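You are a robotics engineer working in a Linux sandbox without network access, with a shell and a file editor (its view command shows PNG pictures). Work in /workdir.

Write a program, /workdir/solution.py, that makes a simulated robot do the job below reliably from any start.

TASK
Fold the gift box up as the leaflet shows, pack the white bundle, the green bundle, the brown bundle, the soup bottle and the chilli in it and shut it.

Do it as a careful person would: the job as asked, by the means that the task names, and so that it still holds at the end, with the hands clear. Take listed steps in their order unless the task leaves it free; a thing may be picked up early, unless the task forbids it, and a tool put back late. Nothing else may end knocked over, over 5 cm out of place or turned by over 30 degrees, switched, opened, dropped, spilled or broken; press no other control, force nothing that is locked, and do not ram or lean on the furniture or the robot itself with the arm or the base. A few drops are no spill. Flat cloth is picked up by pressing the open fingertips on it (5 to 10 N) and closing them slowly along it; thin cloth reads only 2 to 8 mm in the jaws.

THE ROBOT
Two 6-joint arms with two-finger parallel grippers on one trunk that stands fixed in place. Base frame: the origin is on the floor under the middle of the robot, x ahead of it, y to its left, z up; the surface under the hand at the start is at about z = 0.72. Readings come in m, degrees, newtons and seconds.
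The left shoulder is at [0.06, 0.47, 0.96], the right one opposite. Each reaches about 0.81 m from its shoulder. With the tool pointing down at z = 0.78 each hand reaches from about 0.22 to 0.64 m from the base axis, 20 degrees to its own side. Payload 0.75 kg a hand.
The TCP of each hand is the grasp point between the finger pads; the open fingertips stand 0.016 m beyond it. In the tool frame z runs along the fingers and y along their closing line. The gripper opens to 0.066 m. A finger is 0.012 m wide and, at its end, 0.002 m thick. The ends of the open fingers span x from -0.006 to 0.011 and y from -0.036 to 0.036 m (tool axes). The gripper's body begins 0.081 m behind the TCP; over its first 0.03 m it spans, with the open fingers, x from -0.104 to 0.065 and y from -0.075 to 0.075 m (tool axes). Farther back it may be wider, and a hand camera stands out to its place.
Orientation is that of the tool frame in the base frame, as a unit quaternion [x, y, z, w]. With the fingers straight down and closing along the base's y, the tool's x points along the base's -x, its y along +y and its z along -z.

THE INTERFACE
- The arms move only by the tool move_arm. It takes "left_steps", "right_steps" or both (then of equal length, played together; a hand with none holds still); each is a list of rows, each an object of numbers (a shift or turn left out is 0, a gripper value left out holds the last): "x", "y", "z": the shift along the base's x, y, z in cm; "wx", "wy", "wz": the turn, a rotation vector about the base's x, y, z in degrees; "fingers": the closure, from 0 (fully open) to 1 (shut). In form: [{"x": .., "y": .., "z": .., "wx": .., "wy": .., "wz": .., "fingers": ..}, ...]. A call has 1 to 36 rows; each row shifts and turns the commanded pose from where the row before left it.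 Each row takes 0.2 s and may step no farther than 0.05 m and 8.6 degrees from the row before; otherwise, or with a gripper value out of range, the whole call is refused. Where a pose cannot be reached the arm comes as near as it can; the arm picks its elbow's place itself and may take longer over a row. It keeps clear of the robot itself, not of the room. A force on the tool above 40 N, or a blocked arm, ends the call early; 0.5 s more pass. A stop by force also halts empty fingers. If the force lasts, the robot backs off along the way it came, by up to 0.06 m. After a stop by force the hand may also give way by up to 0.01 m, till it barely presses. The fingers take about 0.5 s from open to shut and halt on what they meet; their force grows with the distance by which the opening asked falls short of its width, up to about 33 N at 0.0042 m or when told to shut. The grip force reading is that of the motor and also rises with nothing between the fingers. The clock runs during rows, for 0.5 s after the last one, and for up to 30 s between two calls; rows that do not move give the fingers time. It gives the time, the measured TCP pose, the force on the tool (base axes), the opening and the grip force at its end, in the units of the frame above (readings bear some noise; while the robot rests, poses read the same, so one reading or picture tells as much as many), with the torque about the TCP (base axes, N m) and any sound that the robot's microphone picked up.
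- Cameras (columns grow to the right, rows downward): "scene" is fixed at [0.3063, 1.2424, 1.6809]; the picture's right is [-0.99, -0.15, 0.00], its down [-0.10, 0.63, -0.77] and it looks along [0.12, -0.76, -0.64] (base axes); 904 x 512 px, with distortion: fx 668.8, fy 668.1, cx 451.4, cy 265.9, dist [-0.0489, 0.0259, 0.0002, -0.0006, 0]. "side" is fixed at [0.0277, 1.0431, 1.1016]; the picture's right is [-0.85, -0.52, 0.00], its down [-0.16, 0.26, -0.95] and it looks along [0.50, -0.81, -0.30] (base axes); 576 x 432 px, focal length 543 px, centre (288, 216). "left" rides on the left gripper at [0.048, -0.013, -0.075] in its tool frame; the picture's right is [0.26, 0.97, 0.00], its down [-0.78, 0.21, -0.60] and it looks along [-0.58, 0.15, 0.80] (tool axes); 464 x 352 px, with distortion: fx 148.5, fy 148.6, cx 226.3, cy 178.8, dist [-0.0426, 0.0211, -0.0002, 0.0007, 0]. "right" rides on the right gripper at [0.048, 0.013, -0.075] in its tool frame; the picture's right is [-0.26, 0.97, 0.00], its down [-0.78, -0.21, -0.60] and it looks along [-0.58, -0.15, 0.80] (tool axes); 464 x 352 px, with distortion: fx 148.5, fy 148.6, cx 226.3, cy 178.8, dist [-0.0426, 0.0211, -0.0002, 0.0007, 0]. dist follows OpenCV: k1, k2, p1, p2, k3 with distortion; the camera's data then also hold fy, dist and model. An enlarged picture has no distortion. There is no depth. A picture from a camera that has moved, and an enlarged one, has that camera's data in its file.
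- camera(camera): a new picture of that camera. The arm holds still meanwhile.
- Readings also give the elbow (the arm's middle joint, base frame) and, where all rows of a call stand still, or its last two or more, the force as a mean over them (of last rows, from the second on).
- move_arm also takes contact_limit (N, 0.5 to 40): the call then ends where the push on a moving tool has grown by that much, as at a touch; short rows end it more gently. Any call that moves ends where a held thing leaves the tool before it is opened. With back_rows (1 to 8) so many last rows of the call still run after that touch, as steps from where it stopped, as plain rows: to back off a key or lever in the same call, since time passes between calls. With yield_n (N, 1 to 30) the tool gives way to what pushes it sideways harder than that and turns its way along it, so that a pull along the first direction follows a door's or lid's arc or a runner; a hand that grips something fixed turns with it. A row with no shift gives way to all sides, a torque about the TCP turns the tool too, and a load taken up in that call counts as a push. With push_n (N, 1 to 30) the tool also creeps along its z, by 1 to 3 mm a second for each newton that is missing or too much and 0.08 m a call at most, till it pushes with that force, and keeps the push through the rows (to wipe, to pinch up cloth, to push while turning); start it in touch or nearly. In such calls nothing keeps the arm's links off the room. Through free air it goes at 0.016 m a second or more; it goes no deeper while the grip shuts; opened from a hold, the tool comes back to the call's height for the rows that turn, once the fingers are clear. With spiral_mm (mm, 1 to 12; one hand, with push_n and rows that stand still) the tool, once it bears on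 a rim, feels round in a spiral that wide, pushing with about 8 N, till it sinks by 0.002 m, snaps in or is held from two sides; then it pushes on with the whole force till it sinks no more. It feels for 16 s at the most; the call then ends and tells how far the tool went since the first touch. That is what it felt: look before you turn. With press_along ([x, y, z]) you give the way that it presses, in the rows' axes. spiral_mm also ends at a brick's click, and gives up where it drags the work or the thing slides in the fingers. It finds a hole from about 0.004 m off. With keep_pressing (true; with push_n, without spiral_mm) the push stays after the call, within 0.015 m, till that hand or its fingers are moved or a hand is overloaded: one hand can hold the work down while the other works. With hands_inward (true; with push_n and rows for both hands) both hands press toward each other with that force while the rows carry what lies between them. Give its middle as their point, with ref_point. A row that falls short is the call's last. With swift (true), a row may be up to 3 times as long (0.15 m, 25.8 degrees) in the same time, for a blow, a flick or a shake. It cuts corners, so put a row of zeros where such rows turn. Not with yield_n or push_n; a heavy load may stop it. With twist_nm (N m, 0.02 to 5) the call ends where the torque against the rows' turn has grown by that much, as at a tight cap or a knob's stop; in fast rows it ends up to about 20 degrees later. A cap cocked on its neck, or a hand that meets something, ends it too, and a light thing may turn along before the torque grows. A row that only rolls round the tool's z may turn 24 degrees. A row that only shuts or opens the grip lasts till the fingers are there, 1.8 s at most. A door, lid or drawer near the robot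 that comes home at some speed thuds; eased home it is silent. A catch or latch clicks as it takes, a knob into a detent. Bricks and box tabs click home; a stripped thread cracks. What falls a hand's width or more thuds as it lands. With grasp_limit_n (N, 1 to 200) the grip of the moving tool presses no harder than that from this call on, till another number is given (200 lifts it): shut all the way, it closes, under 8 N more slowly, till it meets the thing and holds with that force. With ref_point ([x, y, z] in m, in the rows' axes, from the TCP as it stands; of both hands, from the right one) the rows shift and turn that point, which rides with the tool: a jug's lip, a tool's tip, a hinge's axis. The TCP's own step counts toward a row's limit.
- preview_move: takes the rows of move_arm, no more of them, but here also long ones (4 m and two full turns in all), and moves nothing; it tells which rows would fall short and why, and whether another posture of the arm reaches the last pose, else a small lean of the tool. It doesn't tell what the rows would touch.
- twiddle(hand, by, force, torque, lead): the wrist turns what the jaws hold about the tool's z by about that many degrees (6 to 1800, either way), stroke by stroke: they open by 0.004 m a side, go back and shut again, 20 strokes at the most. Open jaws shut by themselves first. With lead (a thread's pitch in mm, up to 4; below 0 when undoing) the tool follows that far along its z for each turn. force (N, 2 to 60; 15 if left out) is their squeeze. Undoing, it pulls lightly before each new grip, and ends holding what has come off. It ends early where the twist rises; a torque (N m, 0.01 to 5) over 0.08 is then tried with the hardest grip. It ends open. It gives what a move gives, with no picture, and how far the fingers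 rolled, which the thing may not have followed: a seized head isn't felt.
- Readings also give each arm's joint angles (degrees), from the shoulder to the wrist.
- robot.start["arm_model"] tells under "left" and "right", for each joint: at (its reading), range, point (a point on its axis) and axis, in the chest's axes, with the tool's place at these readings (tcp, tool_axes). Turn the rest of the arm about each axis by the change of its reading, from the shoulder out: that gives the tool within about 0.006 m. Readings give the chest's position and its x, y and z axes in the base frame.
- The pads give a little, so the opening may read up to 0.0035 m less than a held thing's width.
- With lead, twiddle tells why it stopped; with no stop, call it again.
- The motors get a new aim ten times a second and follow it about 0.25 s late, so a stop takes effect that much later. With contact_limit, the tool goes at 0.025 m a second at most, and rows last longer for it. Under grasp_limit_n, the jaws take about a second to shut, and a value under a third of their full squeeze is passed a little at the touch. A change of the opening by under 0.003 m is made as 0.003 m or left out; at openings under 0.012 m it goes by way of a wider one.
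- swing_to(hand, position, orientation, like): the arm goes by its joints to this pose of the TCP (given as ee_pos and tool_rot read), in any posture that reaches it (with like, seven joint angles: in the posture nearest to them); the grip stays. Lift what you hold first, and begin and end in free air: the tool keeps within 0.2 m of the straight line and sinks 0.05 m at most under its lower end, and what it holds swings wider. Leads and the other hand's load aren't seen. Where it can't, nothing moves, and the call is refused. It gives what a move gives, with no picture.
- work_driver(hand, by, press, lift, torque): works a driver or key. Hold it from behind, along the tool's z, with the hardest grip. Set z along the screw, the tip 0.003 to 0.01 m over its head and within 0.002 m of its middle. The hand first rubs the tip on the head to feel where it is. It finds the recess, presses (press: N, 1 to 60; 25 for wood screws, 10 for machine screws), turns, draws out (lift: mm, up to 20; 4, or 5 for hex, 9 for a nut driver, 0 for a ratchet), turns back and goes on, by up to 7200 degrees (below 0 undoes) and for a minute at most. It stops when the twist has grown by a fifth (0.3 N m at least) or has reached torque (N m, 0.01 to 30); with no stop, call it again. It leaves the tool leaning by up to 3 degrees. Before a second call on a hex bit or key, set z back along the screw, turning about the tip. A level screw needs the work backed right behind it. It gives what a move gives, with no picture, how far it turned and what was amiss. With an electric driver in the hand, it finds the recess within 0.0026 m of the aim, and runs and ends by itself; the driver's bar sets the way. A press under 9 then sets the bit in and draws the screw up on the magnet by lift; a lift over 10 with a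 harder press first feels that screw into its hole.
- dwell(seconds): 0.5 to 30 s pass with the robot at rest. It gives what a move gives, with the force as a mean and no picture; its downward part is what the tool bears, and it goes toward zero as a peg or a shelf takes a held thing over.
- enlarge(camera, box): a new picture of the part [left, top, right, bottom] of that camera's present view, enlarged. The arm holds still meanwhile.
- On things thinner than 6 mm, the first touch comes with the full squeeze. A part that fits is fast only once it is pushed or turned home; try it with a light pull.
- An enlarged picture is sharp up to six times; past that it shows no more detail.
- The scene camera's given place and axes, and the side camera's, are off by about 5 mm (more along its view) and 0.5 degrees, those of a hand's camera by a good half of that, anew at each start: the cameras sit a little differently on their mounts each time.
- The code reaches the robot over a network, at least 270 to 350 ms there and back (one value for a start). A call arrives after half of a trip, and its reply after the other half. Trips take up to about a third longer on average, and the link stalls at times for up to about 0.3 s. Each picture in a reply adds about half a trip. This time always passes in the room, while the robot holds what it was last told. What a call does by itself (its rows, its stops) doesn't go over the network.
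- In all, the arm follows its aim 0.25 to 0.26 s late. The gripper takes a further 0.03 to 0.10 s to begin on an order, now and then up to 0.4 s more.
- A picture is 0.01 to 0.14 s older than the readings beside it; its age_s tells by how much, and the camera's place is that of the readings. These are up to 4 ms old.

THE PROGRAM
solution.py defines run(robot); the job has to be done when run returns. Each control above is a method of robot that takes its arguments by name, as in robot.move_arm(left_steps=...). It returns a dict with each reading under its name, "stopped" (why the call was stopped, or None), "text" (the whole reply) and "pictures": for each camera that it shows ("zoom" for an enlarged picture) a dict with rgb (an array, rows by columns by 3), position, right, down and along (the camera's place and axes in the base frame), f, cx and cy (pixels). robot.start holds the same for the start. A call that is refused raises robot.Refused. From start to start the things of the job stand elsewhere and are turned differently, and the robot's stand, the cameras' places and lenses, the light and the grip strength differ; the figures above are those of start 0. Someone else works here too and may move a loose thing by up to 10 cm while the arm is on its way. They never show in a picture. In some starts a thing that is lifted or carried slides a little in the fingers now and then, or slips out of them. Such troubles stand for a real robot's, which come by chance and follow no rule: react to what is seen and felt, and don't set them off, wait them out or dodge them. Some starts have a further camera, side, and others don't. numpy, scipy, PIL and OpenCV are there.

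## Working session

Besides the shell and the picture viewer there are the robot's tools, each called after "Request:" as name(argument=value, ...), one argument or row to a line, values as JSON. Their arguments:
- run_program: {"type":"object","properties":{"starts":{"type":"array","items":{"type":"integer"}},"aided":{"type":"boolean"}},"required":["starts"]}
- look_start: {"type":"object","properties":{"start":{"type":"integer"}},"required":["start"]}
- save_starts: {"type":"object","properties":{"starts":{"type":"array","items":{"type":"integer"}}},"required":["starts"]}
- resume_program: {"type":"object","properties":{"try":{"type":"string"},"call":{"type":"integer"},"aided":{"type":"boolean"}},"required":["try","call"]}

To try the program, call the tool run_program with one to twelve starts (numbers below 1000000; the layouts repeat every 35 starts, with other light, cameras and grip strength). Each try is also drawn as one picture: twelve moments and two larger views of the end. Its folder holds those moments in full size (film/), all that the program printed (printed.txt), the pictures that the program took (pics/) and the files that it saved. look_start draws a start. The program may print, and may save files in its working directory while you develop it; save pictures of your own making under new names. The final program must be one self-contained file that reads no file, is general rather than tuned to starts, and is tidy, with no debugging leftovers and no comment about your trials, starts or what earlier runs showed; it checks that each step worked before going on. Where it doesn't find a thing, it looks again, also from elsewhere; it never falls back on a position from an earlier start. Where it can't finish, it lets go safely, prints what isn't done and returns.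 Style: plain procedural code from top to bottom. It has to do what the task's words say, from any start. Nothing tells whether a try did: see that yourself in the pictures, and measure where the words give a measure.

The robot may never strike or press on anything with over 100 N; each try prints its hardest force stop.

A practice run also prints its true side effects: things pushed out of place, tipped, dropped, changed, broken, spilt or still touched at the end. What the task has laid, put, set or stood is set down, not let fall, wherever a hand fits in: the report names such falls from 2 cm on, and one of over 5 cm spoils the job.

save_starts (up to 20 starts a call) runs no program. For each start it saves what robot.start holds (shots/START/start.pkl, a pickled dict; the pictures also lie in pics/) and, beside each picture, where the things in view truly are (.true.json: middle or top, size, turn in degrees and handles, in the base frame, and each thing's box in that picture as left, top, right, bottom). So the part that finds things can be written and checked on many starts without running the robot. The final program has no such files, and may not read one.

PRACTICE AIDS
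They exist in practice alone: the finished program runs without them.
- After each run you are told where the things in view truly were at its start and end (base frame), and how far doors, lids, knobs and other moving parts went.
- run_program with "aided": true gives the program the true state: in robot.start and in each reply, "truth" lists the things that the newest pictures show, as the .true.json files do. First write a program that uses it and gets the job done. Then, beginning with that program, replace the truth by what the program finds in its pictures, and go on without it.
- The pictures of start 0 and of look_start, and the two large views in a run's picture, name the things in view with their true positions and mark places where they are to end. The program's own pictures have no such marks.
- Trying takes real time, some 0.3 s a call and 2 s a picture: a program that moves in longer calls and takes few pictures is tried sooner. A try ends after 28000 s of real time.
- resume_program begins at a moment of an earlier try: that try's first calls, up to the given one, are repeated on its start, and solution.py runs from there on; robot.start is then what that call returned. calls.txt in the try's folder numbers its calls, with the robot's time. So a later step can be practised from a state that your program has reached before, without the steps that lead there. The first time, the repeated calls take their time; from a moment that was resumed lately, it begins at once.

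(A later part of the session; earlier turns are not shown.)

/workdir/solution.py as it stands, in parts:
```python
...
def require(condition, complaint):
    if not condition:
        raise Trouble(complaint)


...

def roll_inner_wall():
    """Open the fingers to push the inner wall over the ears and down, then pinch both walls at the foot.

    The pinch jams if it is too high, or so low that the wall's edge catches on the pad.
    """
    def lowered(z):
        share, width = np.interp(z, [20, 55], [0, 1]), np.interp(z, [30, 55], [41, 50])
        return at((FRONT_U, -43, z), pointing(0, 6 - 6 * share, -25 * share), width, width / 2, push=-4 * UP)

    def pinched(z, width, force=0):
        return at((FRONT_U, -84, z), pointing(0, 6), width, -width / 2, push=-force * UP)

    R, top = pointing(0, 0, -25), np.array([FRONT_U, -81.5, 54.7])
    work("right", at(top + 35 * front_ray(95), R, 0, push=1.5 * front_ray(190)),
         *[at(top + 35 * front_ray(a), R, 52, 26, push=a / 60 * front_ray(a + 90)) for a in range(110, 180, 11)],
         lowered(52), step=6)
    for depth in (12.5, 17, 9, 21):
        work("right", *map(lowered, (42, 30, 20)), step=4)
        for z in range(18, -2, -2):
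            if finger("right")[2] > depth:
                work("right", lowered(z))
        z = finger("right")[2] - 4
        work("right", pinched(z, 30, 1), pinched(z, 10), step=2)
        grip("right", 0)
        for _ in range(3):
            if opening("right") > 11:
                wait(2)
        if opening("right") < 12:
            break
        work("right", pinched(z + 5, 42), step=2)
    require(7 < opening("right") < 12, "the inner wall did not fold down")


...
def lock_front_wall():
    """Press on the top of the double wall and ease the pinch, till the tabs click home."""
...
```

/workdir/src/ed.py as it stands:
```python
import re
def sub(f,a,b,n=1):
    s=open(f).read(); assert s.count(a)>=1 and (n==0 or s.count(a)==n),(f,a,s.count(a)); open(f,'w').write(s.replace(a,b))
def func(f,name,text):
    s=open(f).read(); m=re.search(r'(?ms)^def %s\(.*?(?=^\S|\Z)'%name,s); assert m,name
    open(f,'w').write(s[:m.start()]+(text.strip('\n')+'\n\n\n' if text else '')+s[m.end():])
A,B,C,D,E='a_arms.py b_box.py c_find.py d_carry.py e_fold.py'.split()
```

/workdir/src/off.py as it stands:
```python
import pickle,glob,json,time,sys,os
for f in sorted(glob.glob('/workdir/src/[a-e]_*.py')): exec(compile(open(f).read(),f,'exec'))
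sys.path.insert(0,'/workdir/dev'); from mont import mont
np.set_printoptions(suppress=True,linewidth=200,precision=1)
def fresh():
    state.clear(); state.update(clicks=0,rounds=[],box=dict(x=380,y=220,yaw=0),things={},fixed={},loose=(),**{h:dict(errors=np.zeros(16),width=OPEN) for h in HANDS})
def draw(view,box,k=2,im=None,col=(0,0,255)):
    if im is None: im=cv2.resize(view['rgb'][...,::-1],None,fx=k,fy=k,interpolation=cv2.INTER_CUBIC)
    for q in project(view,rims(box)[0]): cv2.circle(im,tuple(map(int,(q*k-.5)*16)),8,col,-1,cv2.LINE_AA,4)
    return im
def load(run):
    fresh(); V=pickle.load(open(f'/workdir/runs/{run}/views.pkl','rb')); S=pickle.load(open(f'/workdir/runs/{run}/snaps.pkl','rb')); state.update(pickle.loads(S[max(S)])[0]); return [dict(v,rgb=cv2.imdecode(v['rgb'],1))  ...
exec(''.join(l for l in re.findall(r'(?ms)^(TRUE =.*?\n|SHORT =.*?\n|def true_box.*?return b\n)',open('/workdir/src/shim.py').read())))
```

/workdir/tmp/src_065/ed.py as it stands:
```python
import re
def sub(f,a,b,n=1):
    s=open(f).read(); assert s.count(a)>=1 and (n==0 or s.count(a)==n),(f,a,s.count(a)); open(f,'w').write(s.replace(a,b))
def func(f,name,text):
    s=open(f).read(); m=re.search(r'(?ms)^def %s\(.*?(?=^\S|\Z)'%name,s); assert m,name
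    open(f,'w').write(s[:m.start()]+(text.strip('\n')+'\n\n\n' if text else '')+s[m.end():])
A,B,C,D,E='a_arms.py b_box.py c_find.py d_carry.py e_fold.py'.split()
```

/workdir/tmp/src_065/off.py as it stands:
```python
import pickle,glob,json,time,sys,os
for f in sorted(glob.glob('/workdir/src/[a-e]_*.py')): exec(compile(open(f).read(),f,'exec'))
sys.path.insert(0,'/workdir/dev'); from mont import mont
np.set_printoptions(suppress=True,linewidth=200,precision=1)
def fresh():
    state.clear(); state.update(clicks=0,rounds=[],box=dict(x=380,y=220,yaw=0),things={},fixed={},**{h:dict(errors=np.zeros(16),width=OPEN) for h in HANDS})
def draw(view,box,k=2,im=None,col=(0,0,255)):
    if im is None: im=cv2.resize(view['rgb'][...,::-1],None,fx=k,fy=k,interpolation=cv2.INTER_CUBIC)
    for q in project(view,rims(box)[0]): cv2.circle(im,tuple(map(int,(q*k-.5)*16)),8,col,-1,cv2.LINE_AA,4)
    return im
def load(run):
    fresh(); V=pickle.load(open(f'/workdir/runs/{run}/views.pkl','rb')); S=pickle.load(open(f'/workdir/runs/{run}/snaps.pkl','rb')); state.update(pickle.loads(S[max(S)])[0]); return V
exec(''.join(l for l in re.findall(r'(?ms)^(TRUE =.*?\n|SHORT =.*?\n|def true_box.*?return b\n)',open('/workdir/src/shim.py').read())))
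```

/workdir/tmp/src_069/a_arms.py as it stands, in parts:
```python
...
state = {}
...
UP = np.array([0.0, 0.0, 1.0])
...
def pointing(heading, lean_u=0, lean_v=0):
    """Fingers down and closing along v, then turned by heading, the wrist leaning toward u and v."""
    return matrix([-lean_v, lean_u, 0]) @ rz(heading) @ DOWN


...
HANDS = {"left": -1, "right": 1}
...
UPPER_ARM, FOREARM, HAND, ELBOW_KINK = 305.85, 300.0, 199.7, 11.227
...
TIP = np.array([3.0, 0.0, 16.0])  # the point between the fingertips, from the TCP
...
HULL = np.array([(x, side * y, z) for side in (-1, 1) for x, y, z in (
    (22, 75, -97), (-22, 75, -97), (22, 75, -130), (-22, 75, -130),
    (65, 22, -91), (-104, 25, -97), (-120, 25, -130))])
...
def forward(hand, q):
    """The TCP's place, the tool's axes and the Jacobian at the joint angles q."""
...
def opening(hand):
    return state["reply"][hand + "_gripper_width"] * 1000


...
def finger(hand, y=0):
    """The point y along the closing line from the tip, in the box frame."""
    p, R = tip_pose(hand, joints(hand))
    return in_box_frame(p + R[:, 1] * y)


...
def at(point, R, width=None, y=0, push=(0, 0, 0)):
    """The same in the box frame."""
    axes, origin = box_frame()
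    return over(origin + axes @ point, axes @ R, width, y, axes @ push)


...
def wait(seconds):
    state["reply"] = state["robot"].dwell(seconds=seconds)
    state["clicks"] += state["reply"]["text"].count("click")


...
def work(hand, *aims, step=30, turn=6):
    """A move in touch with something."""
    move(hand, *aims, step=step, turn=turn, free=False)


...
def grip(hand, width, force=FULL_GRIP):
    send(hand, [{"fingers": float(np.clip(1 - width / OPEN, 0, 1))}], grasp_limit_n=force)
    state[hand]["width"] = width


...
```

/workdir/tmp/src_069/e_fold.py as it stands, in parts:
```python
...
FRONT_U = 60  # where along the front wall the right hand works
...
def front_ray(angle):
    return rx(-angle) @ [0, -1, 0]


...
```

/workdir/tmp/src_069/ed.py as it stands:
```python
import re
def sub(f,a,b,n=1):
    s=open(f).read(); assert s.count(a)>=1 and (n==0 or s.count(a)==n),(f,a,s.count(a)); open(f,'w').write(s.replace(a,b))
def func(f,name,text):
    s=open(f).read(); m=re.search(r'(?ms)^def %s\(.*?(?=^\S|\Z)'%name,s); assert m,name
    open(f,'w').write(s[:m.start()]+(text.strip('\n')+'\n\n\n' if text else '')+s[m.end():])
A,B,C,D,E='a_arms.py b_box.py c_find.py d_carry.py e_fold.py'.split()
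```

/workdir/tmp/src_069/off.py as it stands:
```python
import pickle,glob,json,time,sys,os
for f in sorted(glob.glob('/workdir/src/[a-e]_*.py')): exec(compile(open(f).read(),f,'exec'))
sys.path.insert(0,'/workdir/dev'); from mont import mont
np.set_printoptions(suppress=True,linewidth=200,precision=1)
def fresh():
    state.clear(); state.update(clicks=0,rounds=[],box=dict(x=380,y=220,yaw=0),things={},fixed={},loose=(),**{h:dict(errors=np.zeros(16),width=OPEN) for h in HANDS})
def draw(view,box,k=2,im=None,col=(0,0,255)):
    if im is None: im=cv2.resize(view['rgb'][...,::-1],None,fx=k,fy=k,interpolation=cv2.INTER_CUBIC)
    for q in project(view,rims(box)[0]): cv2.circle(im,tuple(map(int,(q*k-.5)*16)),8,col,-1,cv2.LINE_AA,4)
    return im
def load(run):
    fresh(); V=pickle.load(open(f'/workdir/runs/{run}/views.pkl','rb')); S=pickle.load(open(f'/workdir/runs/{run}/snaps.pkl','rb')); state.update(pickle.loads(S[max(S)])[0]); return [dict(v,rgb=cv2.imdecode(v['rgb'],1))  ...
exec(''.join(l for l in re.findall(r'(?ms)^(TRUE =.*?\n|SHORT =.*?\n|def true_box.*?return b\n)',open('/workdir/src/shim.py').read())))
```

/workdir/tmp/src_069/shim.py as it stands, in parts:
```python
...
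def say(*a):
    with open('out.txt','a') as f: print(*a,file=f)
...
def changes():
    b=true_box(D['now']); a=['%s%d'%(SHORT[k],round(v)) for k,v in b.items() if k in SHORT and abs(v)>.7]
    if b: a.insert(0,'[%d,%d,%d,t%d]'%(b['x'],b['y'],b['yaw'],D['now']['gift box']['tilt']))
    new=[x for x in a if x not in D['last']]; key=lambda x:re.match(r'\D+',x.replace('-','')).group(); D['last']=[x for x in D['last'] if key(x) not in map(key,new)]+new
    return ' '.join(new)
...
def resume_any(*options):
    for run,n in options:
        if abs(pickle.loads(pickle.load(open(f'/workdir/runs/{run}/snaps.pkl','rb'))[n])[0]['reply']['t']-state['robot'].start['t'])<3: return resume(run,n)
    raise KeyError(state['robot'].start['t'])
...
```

View /workdir/tmp/m.png

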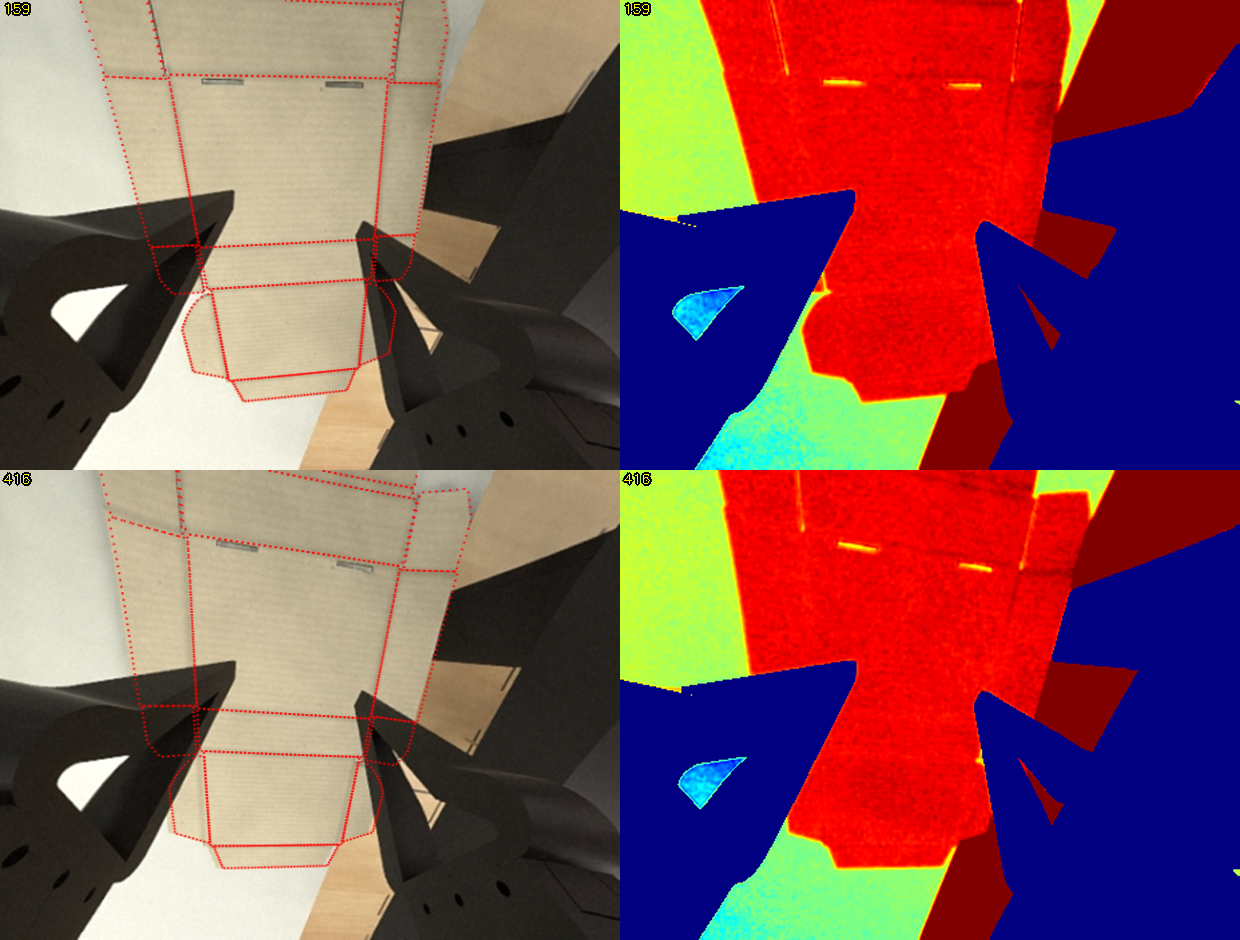

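```bash
cd /workdir; awk '/== fold_front_wall/{f=1} f{print; n++} n>42{exit}' runs/069_start15/out.txt | cut -c1-150; echo; for d in runs/06[89]_*; do echo "$(basename $d) $(grep -E 'roll_inne:(23)' $d/out.txt | sed -E 's/.*R\(([^)]*)\).* w([0-9.]+).*/(\1 w\2)/' | tr '\n' ' ')"; done
```

```text
== fold_front_wall 534 t1272
537 pry:16 see r 58/1.00 [1.  0.3 1.5] 
540 pry:19 R(1 -168 2.3) e(1 0 1) f(0 0 -2) w66.0 [379,-28,-1,t0]
541 pry:20 R(1 -169 2.5) e(0 -1 1) f(0 0 -22) w65.4 
542 pry:21 R(1 -170 2.2) e(0 -1 1) f(0 1 -21) w51.2 [380,-31,-1,t0]
543 pry:29 R(2 -163 18.9) e(1 1 0) f(-2 -2 -19) w48.4 [380,-29,0,t0] To3 In35
547 hold:2 see l 180/0.99 [1.  0.2 1.3] 
549 hold:4 L(0 24 5.3) e(0 -1 2) f(0 -1 -2) w39.7 [382,-27,0,t0] In13
550 hold:5 L(0 24 4.9) e(0 -1 1) f(0 0 -21) w39.4 
553 lift_fron:3 see r 162/0.99 [ 2.  -0.2  0.5] 
557 lift_fron:7 R(57 -81 91.2) e(-3 4 0) f(-1 0 2) w0.0 [383,-26,0,t0] Fr79 To7 In24 FS87 FFE88 NS88
558 roll_inne:13 R(59 -64 42.9) e(-1 2 0) f(1 0 -5) w48.7 Fr90 To65 In35 FS88 FFE91
559 roll_inne:17 R(59 -60 20.4) e(-1 3 0) f(1 0 -5) w41.8 To97 In40 FS90 FFE90 NS90
560 roll_inne:20 R(60 -61 19.9) e(0 3 2) f(1 0 -6) w41.8 To98
561 roll_inne:20 R(60 -60 19.1) e(0 3 3) f(1 0 -6) w41.8 
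562 roll_inne:20 R(61 -60 17.7) e(1 3 4) f(0 0 -6) w41.8 In41
563 roll_inne:20 R(60 -61 13.3) e(0 3 1) f(1 0 -6) w41.2 In45
564 ! ['stopped in row 1 (right hand): the held thing left the tool; the commanded pose is now the measured one']
565 roll_inne:20 R(60 -61 13.2) e(0 3 3) f(-1 -1 -6) w41.2 
566 roll_inne:20 R(60 -61 13.3) e(0 3 5) f(0 -1 -7) w41.2 
567 roll_inne:20 R(60 -61 11.1) e(0 3 5) f(-1 -1 -7) w41.2 In46
568 roll_inne:22 R(57 -72 11.5) e(-3 7 4) f(0 -1 -3) w25.4 [381,-29,-1,t1] Fr89 To96 In64 Ba1
569 roll_inne:23 R(57 -73 11.5) e(-3 6 4) f(0 -1 -2) w24.2 To94 In67
573 roll_inne:29 R(60 -63 16.2) e(0 0 4) f(0 0 -3) w42.5 [383,-27,-1,t0] Fr87 To75 FBE83 FFE89
574 roll_inne:17 R(61 -64 21.4) e(1 0 1) f(-1 -1 -4) w49.3 [383,-14,0,t1] Fr64 To32 In88 FFE92
575 roll_inne:20 R(62 -63 19.7) e(2 0 2) f(0 0 -6) w49.3 [383,-13,0,t0]
576 roll_inne:20 R(62 -62 19.4) e(2 1 3) f(1 1 -8) w49.3 [384,-12,0,t0]
577 roll_inne:20 R(62 -62 19.4) e(2 1 5) f(1 1 -9) w49.3 
578 roll_inne:20 R(62 -62 19.4) e(2 1 7) f(1 1 -11) w49.3 
579 roll_inne:20 R(63 -62 19.4) e(3 1 9) f(1 2 -12) w49.3 FFE91
580 roll_inne:20 R(63 -62 19.3) e(3 2 11) f(1 2 -13) w49.3 FFE90
581 roll_inne:20 R(64 -62 19.2) e(4 2 13) f(1 2 -15) w49.3 [385,-11,0,t0]
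582 roll_inne:20 R(64 -61 18.8) e(4 2 15) f(1 2 -15) w49.3 
583 roll_inne:20 R(66 -59 18.0) e(6 4 16) f(0 0 -15) w48.7 [387,-9,0,t0] FFE89
584 roll_inne:20 R(67 -59 17.8) e(7 5 18) f(0 0 -16) w48.7 FFE88
585 roll_inne:22 R(63 -76 17.8) e(3 3 4) f(1 1 -5) w48.4 [383,-27,0,t0] In89
586 roll_inne:23 R(63 -76 17.8) e(3 3 4) f(1 1 -5) w48.4 
590 roll_inne:29 R(63 -66 19.9) e(3 -3 1) f(0 1 -1) w48.7 [383,-18,0,t1] Fr65 To31 In88
591 roll_inne:17 R(62 -64 20.4) e(2 0 0) f(0 0 -5) w47.7 [383,-9,0,t2] Fr57 To32 In89 Ba2 FFE90
592 roll_inne:20 R(62 -63 18.4) e(2 0 0) f(0 0 -5) w47.7 [383,-8,0,t1] FFE89
593 roll_inne:20 R(63 -62 17.5) e(3 2 1) f(0 0 -5) w47.4 [383,-7,0,t1] Fr58 Ba1
594 roll_inne:20 R(63 -62 17.0) e(3 2 3) f(0 0 -6) w47.4 [383,-6,0,t1]
595 roll_inne:20 R(62 -61 14.6) e(2 3 3) f(0 0 -6) w47.4 [383,-5,0,t0] Fr57 FFE88

068_start1 (58 -74 9.2 w17.5) 
068_start11 (61 -75 9.3 w16.8) 
068_start12 (59 -71 6.3 w24.3) 
068_start13 (59 -80 8.9 w8.3) 
068_start14 (61 -78 8.7 w9.8) 
068_start15 
068_start3 
068_start6 (60 -71 9.6 w23.5) (64 -81 9.6 w8.4) 
069_start10 (60 -74 10.2 w18.0) 
069_start15 (57 -73 11.5 w24.2) (63 -76 17.8 w48.4) (58 -73 9.4 w42.5) (64 -72 23.1 w8.1) 
069_start16 (61 -71 10.7 w23.2) 
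069_start17 (59 -77 10.5 w14.3) 
069_start18 (59 -74 8.8 w16.9) 
069_start19 (60 -72 9.4 w22.6) 
069_start3 
069_start35 (60 -75 10.6 w16.0) 
069_start37 (58 -73 9.9 w22.2) 
069_start39 (61 -75 11.6 w14.6) 
069_start40 (60 -73 11.1 w20.2) 
069_start9 (60 -77 6.7 w11.0) 
```

```bash
cd /workdir/src; cat > t1.py <<'E'
exec(open('off.py').read())
for d in sorted(glob.glob('/workdir/runs/06[89]_*')):
    S=pickle.load(open(d+'/snaps.pkl','rb')); L=[(int(l.split()[2]),l.split()[1]) for l in open(d+'/out.txt') if l.startswith('==')]; G={}
    for n,s in S.items():
        st=pickle.loads(s)[0]; name=[b for a,b in L if a<n or a==0][-1]
        for h in HANDS:
            p,R,_=forward(h,st[h]['command']); H=HULL@R.T+p+R@TIP; x=H[H[:,2]<170,0].min(initial=999); k=(name[:14],h[0]); G[k]=min(G.get(k,999),x)
    print(d[-11:],*['%s %s %d |'%(*k,x) for k,x in G.items() if x<200])
E
python3 t1.py
```

```text
/068_start1 pry_sides l 178 | raise_sides_an l 184 | fold_front_wal l 191 | raise_wings_an l 176 |
068_start11 measure_arms l 183 | pry_sides l 189 | raise_sides_an l 196 | raise_wings_an l 171 |
068_start12 pry_sides l 181 | raise_sides_an l 189 | turn_front_ear r 196 | fold_front_wal l 192 | raise_wings_an l 181 |
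068_start13 pry_sides l 192 | raise_sides_an l 195 | raise_wings_an l 187 |
068_start14 pry_sides l 188 | raise_sides_an l 186 | turn_front_ear r 196 | raise_wings_an l 180 |
068_start15
/068_start3
/068_start6 pry_sides l 185 | raise_sides_an l 190 | raise_wings_an l 185 |
069_start10 pry_sides l 189 | raise_sides_an l 192 | turn_front_ear r 194 | raise_wings_an l 178 |
069_start15 pry_sides l 181 | raise_sides_an l 194 |
069_start16 clear_table l 193 | pry_sides l 181 | raise_sides_an l 193 | turn_front_ear r 198 | raise_wings_an l 184 |
069_start17 pry_sides l 178 | raise_sides_an l 189 | turn_front_ear r 192 | fold_front_wal l 195 | raise_wings_an l 177 |
069_start18 pry_sides l 193 | raise_sides_an l 196 | turn_front_ear r 190 | raise_wings_an l 192 |
069_start19 pry_sides l 183 | raise_sides_an l 195 | turn_front_ear r 197 | fold_front_wal l 195 | raise_wings_an l 179 |
/069_start3 pry_sides l 184 |
069_start35 pry_sides l 191 | raise_wings_an l 192 |
069_start37 pry_sides l 186 | raise_sides_an l 185 | turn_front_ear r 196 | raise_wings_an l 178 |
069_start39 pry_sides l 189 | raise_sides_an l 197 | raise_wings_an l 180 |
069_start40 pry_sides l 190 | raise_sides_an l 198 | turn_front_ear r 196 | raise_wings_an l 186 |
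/069_start9 pry_sides l 189 | raise_sides_an l 190 | raise_wings_an l 180 |
```

```bash
cd /workdir/src; cat > t1.py <<'E'
exec(open('off.py').read())
for d in sorted(glob.glob('/workdir/runs/06[89]_*')):
    S=pickle.load(open(d+'/snaps.pkl','rb')); L=[(int(l.split()[2]),l.split()[1]) for l in open(d+'/out.txt') if l.startswith('==')]; G=[]
    tag={int(l.split()[0]):l.split()[1] for l in open(d+'/out.txt') if l[0].isdigit()}
    for n,s in S.items():
        name=[b for a,b in L if a<n or a==0][-1]
        if name!='raise_wings_and_flap': continue
        st=pickle.loads(s)[0]; h='left'
        p,R,_=forward(h,st[h]['command']); H=HULL@R.T+p+R@TIP; k=H[:,0].argmin(); G.append((H[k,0],n,tag.get(n,'?'),k,H[k].round(),(p-HAND*R[:,2]).round(),st[h]['command'].round()))
    if G: print(d[-7:],*min(g for g in G if g[2][:3]=='pry')[1:],'|',*min(G)[1:5])
E
python3 t1.py; grep -n -E "^(672|673|694|695)" ../runs/069_start17/calls.txt
```

```text
_start1 594 pry:25 3 [177. 160. 119.] [246. 177. 210.] [ 58.  30. 121.  -9.  28. -25.] | 594 pry:25 3 [177. 160. 119.]
start11 771 pry:25 2 [171. 201. 117.] [240. 178. 209.] [ 58.  29. 122. -12.  27. -18.] | 771 pry:25 2 [171. 201. 117.]
start12 616 pry:25 3 [181. 168. 118.] [251. 181. 209.] [ 57.  30. 121.  -8.  27. -30.] | 616 pry:25 3 [181. 168. 118.]
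start13 582 pry:25 3 [188. 172. 123.] [261. 183. 212.] [ 55.  30. 120.  -7.  33. -31.] | 582 pry:25 3 [188. 172. 123.]
start14 639 pry:25 2 [180. 203. 124.] [252. 174. 211.] [ 57.  30. 120.  -8.  33. -24.] | 639 pry:25 2 [180. 203. 124.]
_start6 633 pry:25 0 [185. 201.  95.] [264. 181. 212.] [ 55.  30. 120.  -2.  33. -26.] | 633 pry:25 0 [185. 201.  95.]
start10 594 pry:25 2 [179. 207. 123.] [251. 179. 210.] [ 57.  30. 121.  -5.  31. -29.] | 594 pry:25 2 [179. 207. 123.]
start16 648 pry:25 2 [185. 198. 124.] [261. 183. 211.] [ 55.  30. 120.  -4.  30. -23.] | 648 pry:25 2 [185. 198. 124.]
start17 671 pry:20 2 [178. 198. 125.] [251. 169. 211.] [ 58.  30. 119.  -6.  34. -26.] | 698 ? 2 [176. 198. 266.]
start18 581 pry:25 2 [193. 211. 125.] [267. 187. 212.] [ 54.  30. 120.  -5.  32. -28.] | 581 pry:25 2 [193. 211. 125.]
start19 679 pry:25 3 [179. 165. 120.] [252. 176. 210.] [ 57.  30. 120.  -7.  31. -31.] | 679 pry:25 3 [179. 165. 120.]
start35 811 pry:25 2 [192. 209. 123.] [268. 186. 208.] [ 54.  31. 120.  -2.  31. -32.] | 811 pry:25 2 [192. 209. 123.]
start37 641 pry:25 2 [178. 205. 124.] [251. 181. 212.] [ 57.  29. 121.  -6.  30. -25.] | 641 pry:25 2 [178. 205. 124.]
start39 485 pry:25 2 [180. 202. 127.] [257. 180. 213.] [ 56.  29. 120.  -3.  32. -26.] | 485 pry:25 2 [180. 202. 127.]
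start40 521 pry:25 2 [186. 199. 124.] [262. 183. 211.] [ 55.  30. 120.  -3.  30. -25.] | 521 pry:25 2 [186. 199. 124.]
_start9 570 pry:25 2 [180. 196. 122.] [252. 168. 210.] [ 58.  31. 119.  -7.  32. -25.] | 570 pry:25 2 [180. 196. 122.]
672:672 1531.0 s move_arm
673:673 1532.0 s move_arm
694:694 1580.0 s move_arm
695:695 1581.0 s move_arm
```

```bash
cd /workdir; for d in runs/06[89]_*; do echo "$(basename $d) $(grep -E -A1 -m1 'roll_inne:23' $d/out.txt | cut -d' ' -f1 | tr '\n' ' ' | awk '{print $2-$1}') $(grep -E -m1 'roll_inne:22' $d/out.txt | cut -d' ' -f3- | cut -c1-90) || $(grep -E -m1 'roll_inne:23' $d/out.txt | sed 's/.* w/w/' | cut -c1-60)"; done | grep R; python3 - <<'E'
import pickle,glob
for d in sorted(glob.glob('/workdir/runs/06[89]_*')):
    S=pickle.load(open(d+'/snaps.pkl','rb')); print(d[-7:],max(pickle.loads(s)[0]['reply']['right_finger_force'] for s in S.values()),end='; ')
E
cat > src/x_in.py <<'E'
def lowered(z):
    share, width = np.interp(z, [20, 55], [0, 1]), np.interp(z, [30, 55], [41, 50])
    return at((FRONT_U, -43, z), pointing(0, 6 - 6 * share, -25 * share), width, width / 2, push=-4 * UP)
def pinched(z, width, force=0):
    return at((FRONT_U, -84, z), pointing(0, 6), width, -width / 2, push=-force * UP)
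def w(s):
    wait(s); say('wait',s,'%.1f'%opening('right'),state['reply']['right_finger_force'],changes())
def main():
    resume_any(('069_start15',557))
    R, top = pointing(0, 0, -25), np.array([FRONT_U, -81.5, 54.7])
    work("right", at(top + 35 * front_ray(95), R, 0, push=1.5 * front_ray(190)),
         *[at(top + 35 * front_ray(a), R, 52, 26, push=a / 60 * front_ray(a + 90)) for a in range(110, 180, 11)],
         lowered(52), step=6)
    work("right", *map(lowered, (42, 30, 20)), step=4)
    for z in range(18, -2, -2):
        if finger("right")[2] > 12.5:
            work("right", lowered(z))
    z = finger("right")[2] - 4
    work("right", pinched(z, 30, 1), pinched(z, 10), step=2)
    grip("right", 0)
    for _ in range(3): w(2)
    for dz,lean in ((4,0),(7,0),(4,-4),(4,-8),(4,0),(4,5),(0,0)):
        if opening('right')>11:
            say('try',dz,lean); work('right',at((FRONT_U,-79,z+dz),pointing(0,6,lean))); w(2)
E
cd src; ./mk x_in.py
```

```text
068_start1 5 R(58 -70 8.5) e(-2 9 1) f(-1 -2 0) w25.7 [383,-22,0,t0] Fr89 To96 In63 || w17.5 To77 In92
068_start11 5 R(61 -70 8.6) e(1 9 1) f(-1 -2 0) w26.0 Fr89 To96 In64 || w16.8 To76 In95
068_start12 5 R(58 -70 6.3) e(-2 9 1) f(0 -2 0) w27.0 [387,-32,-1,t0] Fr89 To96 In64 || w24.3 To90 In73
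068_start13 4 R(58 -72 8.1) e(-2 7 0) f(-2 -3 2) w25.7 [385,-18,0,t0] Fr89 To96 In64 || w8.3 Fr90 To71 In109
068_start14 4 R(60 -71 8.0) e(0 8 2) f(0 -2 -1) w26.6 [381,-22,1,t0] Fr89 To96 In64 || w9.8 [381,-22,2,t0] Fr90 To69 In109
068_start6 4 R(60 -70 9.7) e(0 9 2) f(0 -1 -1) w25.1 [386,-24,2,t0] Fr89 To96 In64 || w23.5 [386,-24,1,t0] To92 In69
069_start10 5 R(60 -71 10.1) e(0 8 2) f(-1 -2 -1) w25.5  || w18.0 
069_start15 4 R(57 -72 11.5) e(-3 7 4) f(0 -1 -3) w25.4 [381,-29,-1,t1] Fr89 To96 In64 Ba1 || w24.2 To94 In67
069_start16 6 R(61 -70 10.8) e(1 9 2) f(0 -1 -2) w25.1 [389,-29,0,t0] Fr89 To96 In64 || w23.2 To91 In72
069_start17 5 R(60 -71 10.0) e(0 8 2) f(-1 -2 -1) w25.8 [374,-29,1,t0] Fr89 To96 In64 || w14.3 [374,-29,0,t0] To72 In101
069_start18 5 R(58 -70 7.8) e(-2 9 1) f(-1 -2 0) w25.9 [385,-22,1,t0] Fr89 To96 In64 || w16.9 To76 In94
069_start19 5 R(60 -71 9.4) e(0 8 2) f(-1 -2 0) w25.5 [380,-26,0,t0] Fr89 To96 In64 || w22.6 To89 In74
069_start35 5 R(60 -71 10.2) e(0 8 2) f(-1 -2 0) w25.2 [391,-26,1,t0] Fr89 To96 In64 || w16.0 To75 In96
069_start37 7 R(58 -71 9.7) e(-2 8 3) f(0 -1 -2) w25.9 [381,-27,0,t0] Fr89 To96 In64 || w22.2 To87 In77
069_start39 5 R(60 -70 10.9) e(0 9 3) f(1 -1 -3) w24.7 [384,-16,2,t0] Fr89 To96 In64 FS90 NS90 || w14.6 To73 In99
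069_start40 5 R(60 -70 11.0) e(0 9 3) f(-1 -2 -1) w24.9 [390,-24,0,t0] Fr89 To96 In64 || w20.2 To84 In81
069_start9 4 R(59 -69 6.4) e(-1 10 1) f(0 -2 -1) w27.0 [388,-24,1,t0] Fr89 To96 In64 || w11.0 Fr90 To70 In108
_start1 33.2; start11 27.6; start12 22.4; start13 30.4; start14 33.3; start15 11.7; _start3 22.5; _start6 21.2; start10 33.0; start15 23.3; start16 21.3; start17 33.1; start18 33.1; start19 24.7; _start3 22.6; start35 29.2; start37 22.0; start39 33.1; start40 33.2; _start9 33.3; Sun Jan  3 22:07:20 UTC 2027
```

Request:
resume_program(
  try="069_start15",
  call=557,
  aided=true,
)

```text
start 15: the program ran to its end; ended at 1353 s after 13 calls; force stops 0; side effects: gift box is still touched; gift box front is still touched; gift box inner is still touched; picture: runs/070_start15/film.png
truly, at the start (base frame, m): gift box middle [0.42, 0.267, 0.721], turned 4.0 degrees; white bundle middle [0.402, -0.018, 0.73], turned -1.0 degrees; gift box inside top [0.42, 0.269, 0.723], turned 4.0 degrees; green bundle middle [0.333, -0.115, 0.73], turned 10.0 degrees; brown bundle middle [0.437, -0.28, 0.73], turned 95.0 degrees; soup bottle middle [0.552, -0.156, 0.732], turned 3.0 degrees; chilli middle [0.533, 0.023, 0.733], turned 29.0 degrees; gift box front wall middle [0.427, 0.159, 0.721], turned to -0.0 degrees (shut 90.0, open 0.0); gift box left front ear middle [0.3, 0.151, 0.721], turned to -0.0 degrees (shut 90.0, open 0.0); gift box left side middle [0.292, 0.258, 0.721], turned to 0.0 degrees (shut 90.0, open 0.0); gift box wall top middle [0.429, 0.129, 0.721], turned to -0.0 degrees (shut 90.0, open 0.0); gift box inner wall middle [0.431, 0.1, 0.721], turned to -0.0 degrees (shut 90.0, open 0.0); gift box back wall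 middle [0.412, 0.375, 0.721], turned to -0.0 degrees (shut 90.0, open 0.0); gift box left back ear middle [0.285, 0.366, 0.721], turned to 0.0 degrees (shut 90.0, open 0.0); gift box right front ear middle [0.555, 0.169, 0.721], turned to -0.0 degrees (shut 90.0, open 0.0); gift box right side middle [0.548, 0.276, 0.721], turned to 0.0 degrees (shut 90.0, open 0.0)
truly, at the end (base frame, m): gift box middle [0.382, -0.027, 0.721], turned -1.0 degrees; white bundle middle [0.415, -0.551, 0.73], turned -92.0 degrees; gift box inside top [0.382, -0.026, 0.723], turned -1.0 degrees; green bundle middle [0.353, -0.554, 0.73], turned 89.0 degrees; brown bundle middle [0.293, -0.549, 0.73], turned 89.0 degrees; soup bottle middle [0.474, -0.562, 0.732], turned 87.0 degrees; chilli middle [0.508, -0.483, 0.733], turned 57.0 degrees; gift box right front ear middle [0.453, -0.107, 0.748], turned to 89.6 degrees (shut 90.0, open 0.0); gift box front wall middle [0.381, -0.109, 0.748], turned to 90.0 degrees (shut 90.0, open 0.0); gift box inner wall middle [0.381, -0.103, 0.751], turned to 109.4 degrees (shut 90.0, open 0.0); gift box wall top middle [0.381, -0.106, 0.776], turned to 70.7 degrees (shut 90.0, open 0.0); gift box back wall middle [0.383, 0.081, 0.722], turned to 0.0 degrees (shut 90.0, open 0.0); gift box right side middle [0.483, -0.029, 0.748], turned to 90.0 degrees (shut 90.0, open 0.0); gift box left back ear middle [0.311, 0.055, 0.748], turned to 83.3 degrees (shut 90.0, open 0.0); gift box right back ear middle [0.455, 0.053, 0.748], turned to 83.5 degrees (shut 90.0, open 0.0); gift box left side middle [0.28, -0.026, 0.748], turned to 90.0 degrees (shut 90.0, open 0.0)
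truly, parts that move: gift box front wall turns from 90 (shut) to 0 (open) degrees: -0 at the start, -0.1 to 90.5 on the way, 90 at the end; gift box left front ear turns from 90 (shut) to 0 (open) degrees: -0 at the start, -67.5 to 154.6 on the way, 83.2 at the end; gift box left side turns from 90 (shut) to 0 (open) degrees: 0 at the start, 0 to 157.5 on the way, 90 at the end; gift box wall top turns from 90 (shut) to 0 (open) degrees: -0 at the start, -0.2 to 97.8 on the way, 70.7 at the end; gift box inner wall turns from 90 (shut) to 0 (open) degrees: -0 at the start, -0 to 109.4 on the way, 109.4 at the end; gift box back wall turns from 90 (shut) to 0 (open) degrees: -0 at the start, -0.2 to -0 on the way, 0 at the end; gift box left back ear turns from 90 (shut) to 0 (open) degrees: 0 at the start, -67.5 to 155.8 on the way, 83.3 at the end; gift box right front ear turns from 90 (shut) to 0 (open) degrees: -0 at the start, -77.4 to 153.6 on the way, 89.6 at the end
```

```bash
cd /workdir; dev/last
```

```text
/workdir/runs/070_start15
558 main:3 R(59 -64 42.9) e(-1 2 0) f(0 0 -5) w48.7 [383,-26,0,t0] Fr90 To66 In36 FS88 FBE84 FFE91 NS88 NBE83
559 main:6 R(61 -61 22.7) e(1 3 3) f(0 0 -6) w41.2 To97 In38 FS90 FFE90 NS90
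560 main:9 R(61 -60 21.5) e(1 3 3) f(1 0 -7) w41.5 To98
561 main:9 R(61 -61 18.8) e(1 3 3) f(1 0 -6) w41.5 In40
562 main:9 R(61 -61 16.8) e(1 3 3) f(1 0 -6) w41.2 In42
563 main:9 R(62 -60 15.7) e(2 3 4) f(0 0 -7) w41.5 
564 main:9 R(62 -61 13.9) e(2 3 4) f(0 0 -7) w41.8 In44
565 main:9 R(62 -60 12.4) e(2 3 4) f(0 0 -7) w41.8 
566 main:11 R(60 -71 10.1) e(0 8 2) f(-1 -2 -1) w25.1 [382,-27,-1,t0] Fr89 To96 In64
567 main:12 R(60 -72 9.9) e(0 7 2) f(0 -1 -1) w23.2 [382,-28,-1,t0] To91 In71
wait 2 18.0 17.4 To79 In90
wait 2 17.7 16.1 To78 In92
wait 2 8.4 21.6 [382,-27,-1,t0] Fr90 To71 In109
DONE 570 t1353 {'x': 382, 'y': -27, 'yaw': -1, 'Fr': 90, 'To': 71, 'In': 109, 'Ba': 0, 'FS': 90, 'FBE': 84, 'FFE': 90, 'NS': 90, 'NBE': 83}
```

```bash
cd /workdir/src; python3 - <<'E'
s=open('x_in.py').read()
s=s.replace('''    grip("right", 0)
    for _ in range(3): w(2)
''','''    grip("right", 0, 15)
    w(3)
''')
open('x_in.py','w').write(s)
E
./mk x_in.py
```

```text
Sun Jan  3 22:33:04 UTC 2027
```

Request:
resume_program(
  try="069_start15",
  call=557,
  aided=true,
)

```text
start 15: the program ran to its end; ended at 1370 s after 20 calls; force stops 0; side effects: gift box is still touched; gift box front is still touched; gift box inner is still touched; picture: runs/071_start15/film.png
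truly, at the start (base frame, m): gift box middle [0.42, 0.267, 0.721], turned 4.0 degrees; white bundle middle [0.402, -0.018, 0.73], turned -1.0 degrees; gift box inside top [0.42, 0.269, 0.723], turned 4.0 degrees; green bundle middle [0.333, -0.115, 0.73], turned 10.0 degrees; brown bundle middle [0.437, -0.28, 0.73], turned 95.0 degrees; soup bottle middle [0.552, -0.156, 0.732], turned 3.0 degrees; chilli middle [0.533, 0.023, 0.733], turned 29.0 degrees; gift box front wall middle [0.427, 0.159, 0.721], turned to -0.0 degrees (shut 90.0, open 0.0); gift box left front ear middle [0.3, 0.151, 0.721], turned to -0.0 degrees (shut 90.0, open 0.0); gift box left side middle [0.292, 0.258, 0.721], turned to 0.0 degrees (shut 90.0, open 0.0); gift box wall top middle [0.429, 0.129, 0.721], turned to -0.0 degrees (shut 90.0, open 0.0); gift box inner wall middle [0.431, 0.1, 0.721], turned to -0.0 degrees (shut 90.0, open 0.0); gift box back wall middle [0.412, 0.375, 0.721], turned to -0.0 degrees (shut 90.0, open 0.0); gift box left back ear middle [0.285, 0.366, 0.721], turned to 0.0 degrees (shut 90.0, open 0.0); gift box right front ear middle [0.555, 0.169, 0.721], turned to -0.0 degrees (shut 90.0, open 0.0); gift box right side middle [0.548, 0.276, 0.721], turned to 0.0 degrees (shut 90.0, open 0.0)
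truly, at the end (base frame, m): gift box middle [0.381, -0.028, 0.721], turned -1.0 degrees; white bundle middle [0.415, -0.551, 0.73], turned -92.0 degrees; gift box inside top [0.381, -0.027, 0.723], turned -1.0 degrees; green bundle middle [0.353, -0.554, 0.73], turned 89.0 degrees; brown bundle middle [0.293, -0.549, 0.73], turned 89.0 degrees; soup bottle middle [0.474, -0.562, 0.732], turned 87.0 degrees; chilli middle [0.508, -0.483, 0.733], turned 57.0 degrees; gift box right front ear middle [0.451, -0.108, 0.748], turned to 89.6 degrees (shut 90.0, open 0.0); gift box front wall middle [0.379, -0.11, 0.748], turned to 89.9 degrees (shut 90.0, open 0.0); gift box inner wall middle [0.379, -0.103, 0.751], turned to 109.0 degrees (shut 90.0, open 0.0); gift box wall top middle [0.379, -0.107, 0.776], turned to 69.5 degrees (shut 90.0, open 0.0); gift box back wall middle [0.384, 0.08, 0.721], turned to 0.0 degrees (shut 90.0, open 0.0); gift box left back ear middle [0.311, 0.055, 0.748], turned to 83.3 degrees (shut 90.0, open 0.0); gift box right side middle [0.482, -0.031, 0.748], turned to 90.0 degrees (shut 90.0, open 0.0); gift box right back ear middle [0.455, 0.051, 0.748], turned to 83.5 degrees (shut 90.0, open 0.0); gift box left side middle [0.279, -0.026, 0.748], turned to 90.0 degrees (shut 90.0, open 0.0)
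truly, parts that move: gift box front wall turns from 90 (shut) to 0 (open) degrees: -0 at the start, -0 to 90.5 on the way, 89.9 at the end; gift box left front ear turns from 90 (shut) to 0 (open) degrees: -0 at the start, -0 to -0 on the way, -0 at the end; gift box left side turns from 90 (shut) to 0 (open) degrees: 0 at the start, 0 to 90 on the way, 90 at the end; gift box wall top turns from 90 (shut) to 0 (open) degrees: -0 at the start, -0 to 97.8 on the way, 69.5 at the end; gift box inner wall turns from 90 (shut) to 0 (open) degrees: -0 at the start, -0 to 109 on the way, 109 at the end; gift box back wall turns from 90 (shut) to 0 (open) degrees: -0 at the start, -0 to 0.1 on the way, 0 at the end; gift box left back ear turns from 90 (shut) to 0 (open) degrees: 0 at the start, 0 to 83.3 on the way, 83.3 at the end; gift box right front ear turns from 90 (shut) to 0 (open) degrees: -0 at the start, -0 to 90.6 on the way, 89.6 at the end
```

```bash
cd /workdir; dev/last | grep -v main:9
```

```text
/workdir/runs/071_start15
558 main:3 R(59 -64 42.9) e(-1 2 0) f(0 0 -5) w48.7 [383,-26,0,t0] Fr90 To66 In36 FS88 FBE84 FFE91 NS88 NBE83
559 main:6 R(61 -61 22.7) e(1 3 3) f(0 0 -6) w41.2 To97 In38 FS90 FFE90 NS90
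565 main:11 R(59 -70 8.0) e(-1 9 1) f(0 -1 -1) w25.7 [382,-27,-1,t0] Fr89 To96 In64
566 main:12 R(58 -70 8.0) e(-2 9 1) f(0 -2 0) w25.4 In65
wait 3 25.1 12.2 [382,-28,-1,t0] To94 In66
try 4 0
568 main:16 R(56 -72 8.4) e(-4 7 -3) f(0 -1 2) w25.1 [381,-28,-1,t0] In67
wait 2 22.9 12.8 [380,-29,-2,t0] To88 In76
try 7 0
570 main:16 R(56 -76 8.7) e(-4 3 -6) f(0 -1 4) w19.2 To79 In89
wait 2 14.9 12.7 To72 In101
try 4 -4
572 main:16 R(56 -78 9.0) e(-4 1 -2) f(3 2 -1) w13.0 Fr90 To70 In104
wait 2 12.4 13.0 [381,-29,-2,t0] In105
try 4 -8
574 main:16 R(56 -79 9.5) e(-4 0 -2) f(2 1 0) w12.1 [381,-28,-2,t0] In107
wait 2 11.5 12.9 [381,-28,-1,t0] In108
try 4 0
576 main:16 R(57 -79 9.0) e(-3 0 -2) f(1 1 0) w10.5 
wait 2 9.9 12.5 In109
DONE 577 t1370 {'x': 381, 'y': -28, 'yaw': -1, 'Fr': 90, 'To': 70, 'In': 109, 'Ba': 0, 'FS': 90, 'FBE': 84, 'FFE': 90, 'NS': 90, 'NBE': 83}
```

```bash
cd /workdir/src; python3 - <<'E'
exec(open('ed.py').read())
func(E,'roll_inner_wall','''
def roll_inner_wall():
    """Open the fingers to push the inner wall over the ears and down, then pinch both walls at the foot.

    The tabs scrape over the floor, so the hand lifts a little and rocks till the pinch gets them through.
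    """
    def lowered(z):
        share, width = np.interp(z, [20, 55], [0, 1]), np.interp(z, [30, 55], [41, 50])
        return at((FRONT_U, -43, z), pointing(0, 6 - 6 * share, -25 * share), width, width / 2, push=-4 * UP)

    def pinched(z, width, force=0):
        return at((FRONT_U, -84, z), pointing(0, 6), width, -width / 2, push=-force * UP)

    R, top = pointing(0, 0, -25), np.array([FRONT_U, -81.5, 54.7])
    work("right", at(top + 35 * front_ray(95), R, 0, push=1.5 * front_ray(190)),
         *[at(top + 35 * front_ray(a), R, 52, 26, push=a / 60 * front_ray(a + 90)) for a in range(110, 180, 11)],
         lowered(52), step=6)
    work("right", *map(lowered, (42, 30, 20)), step=4)
    for z in range(18, -2, -2):
        if finger("right")[2] > 12.5:
            work("right", lowered(z))
    z = finger("right")[2] - 4
    work("right", pinched(z, 30, 1), pinched(z, 10), step=2)
    grip("right", 0)
    for lift, lean in ((3, 0), (4, -4), (4, 3), (5, -7), (5, 0), (6, -9), (6, 6), (7, -9), (7, 0), (0, 0)):
        if opening("right") > 11:
            work("right", at((FRONT_U, -79, z + 2), pointing(0, 6, lean), push=lift * UP))
            wait(2)
    work("right", at((FRONT_U, -79, z), pointing(0, 6)))
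    require(7 < opening("right") < 12, "the inner wall did not fold down")
''')
open('x_in.py','w').write('''
wait0=wait
def wait(s):
    wait0(s)
    if s>1: say('wait',s,'%.1f'%opening('right'),state['reply']['right_finger_force'],changes())
grip0,finger0=grip,finger
def main():
    global grip,finger
    resume_any(('069_start15',557))
    grip=lambda h,w,f=14:grip0(h,w,f)
    roll_inner_wall()
    grip=grip0
    lock_front_wall()
''')
E
./mk x_in.py; sed -i 's/\[2\] > 12.5:/[2] > 16:/' ../solution.py
```

```text
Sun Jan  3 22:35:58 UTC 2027
```

Request:
resume_program(
  try="069_start15",
  call=557,
  aided=true,
)

```text
start 15: the program ran to its end; ended at 1390 s after 29 calls; force stops 0; side effects: gift box is still touched; gift box front is still touched; gift box inner is still touched; picture: runs/072_start15/film.png
truly, at the start (base frame, m): gift box middle [0.42, 0.267, 0.721], turned 4.0 degrees; white bundle middle [0.402, -0.018, 0.73], turned -1.0 degrees; gift box inside top [0.42, 0.269, 0.723], turned 4.0 degrees; green bundle middle [0.333, -0.115, 0.73], turned 10.0 degrees; brown bundle middle [0.437, -0.28, 0.73], turned 95.0 degrees; soup bottle middle [0.552, -0.156, 0.732], turned 3.0 degrees; chilli middle [0.533, 0.023, 0.733], turned 29.0 degrees; gift box front wall middle [0.427, 0.159, 0.721], turned to -0.0 degrees (shut 90.0, open 0.0); gift box left front ear middle [0.3, 0.151, 0.721], turned to -0.0 degrees (shut 90.0, open 0.0); gift box left side middle [0.292, 0.258, 0.721], turned to 0.0 degrees (shut 90.0, open 0.0); gift box wall top middle [0.429, 0.129, 0.721], turned to -0.0 degrees (shut 90.0, open 0.0); gift box inner wall middle [0.431, 0.1, 0.721], turned to -0.0 degrees (shut 90.0,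 open 0.0); gift box back wall middle [0.412, 0.375, 0.721], turned to -0.0 degrees (shut 90.0, open 0.0); gift box left back ear middle [0.285, 0.366, 0.721], turned to 0.0 degrees (shut 90.0, open 0.0); gift box right front ear middle [0.555, 0.169, 0.721], turned to -0.0 degrees (shut 90.0, open 0.0); gift box right side middle [0.548, 0.276, 0.721], turned to 0.0 degrees (shut 90.0, open 0.0)
truly, at the end (base frame, m): gift box middle [0.381, -0.028, 0.721], turned -1.0 degrees; white bundle middle [0.415, -0.551, 0.73], turned -92.0 degrees; gift box inside top [0.381, -0.026, 0.723], turned -1.0 degrees; green bundle middle [0.353, -0.554, 0.73], turned 89.0 degrees; brown bundle middle [0.293, -0.549, 0.73], turned 89.0 degrees; soup bottle middle [0.474, -0.562, 0.732], turned 87.0 degrees; chilli middle [0.508, -0.483, 0.733], turned 57.0 degrees; gift box right front ear middle [0.452, -0.108, 0.748], turned to 89.5 degrees (shut 90.0, open 0.0); gift box inner wall middle [0.38, -0.096, 0.75], turned to 76.6 degrees (shut 90.0, open 0.0); gift box front wall middle [0.38, -0.11, 0.748], turned to 88.8 degrees (shut 90.0, open 0.0); gift box wall top middle [0.38, -0.107, 0.775], turned to 87.3 degrees (shut 90.0, open 0.0); gift box back wall middle [0.384, 0.081, 0.721], turned to 0.0 degrees (shut 90.0, open 0.0); gift box right side middle [0.483, -0.03, 0.748], turned to 90.0 degrees (shut 90.0, open 0.0); gift box left back ear middle [0.311, 0.055, 0.748], turned to 83.3 degrees (shut 90.0, open 0.0); gift box right back ear middle [0.455, 0.052, 0.748], turned to 83.5 degrees (shut 90.0, open 0.0); gift box left side middle [0.28, -0.026, 0.748], turned to 90.0 degrees (shut 90.0, open 0.0)
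truly, parts that move: gift box front wall turns from 90 (shut) to 0 (open) degrees: -0 at the start, -0 to 90.5 on the way, 88.8 at the end; gift box left front ear turns from 90 (shut) to 0 (open) degrees: -0 at the start, -0 to -0 on the way, -0 at the end; gift box left side turns from 90 (shut) to 0 (open) degrees: 0 at the start, 0 to 90 on the way, 90 at the end; gift box wall top turns from 90 (shut) to 0 (open) degrees: -0 at the start, -0 to 97.7 on the way, 87.3 at the end; gift box inner wall turns from 90 (shut) to 0 (open) degrees: -0 at the start, -0 to 76.6 on the way, 76.6 at the end; gift box back wall turns from 90 (shut) to 0 (open) degrees: -0 at the start, -0 to -0 on the way, 0 at the end; gift box left back ear turns from 90 (shut) to 0 (open) degrees: 0 at the start, 0 to 83.3 on the way, 83.3 at the end; gift box right front ear turns from 90 (shut) to 0 (open) degrees: -0 at the start, -0 to 90.6 on the way, 89.5 at the end
```

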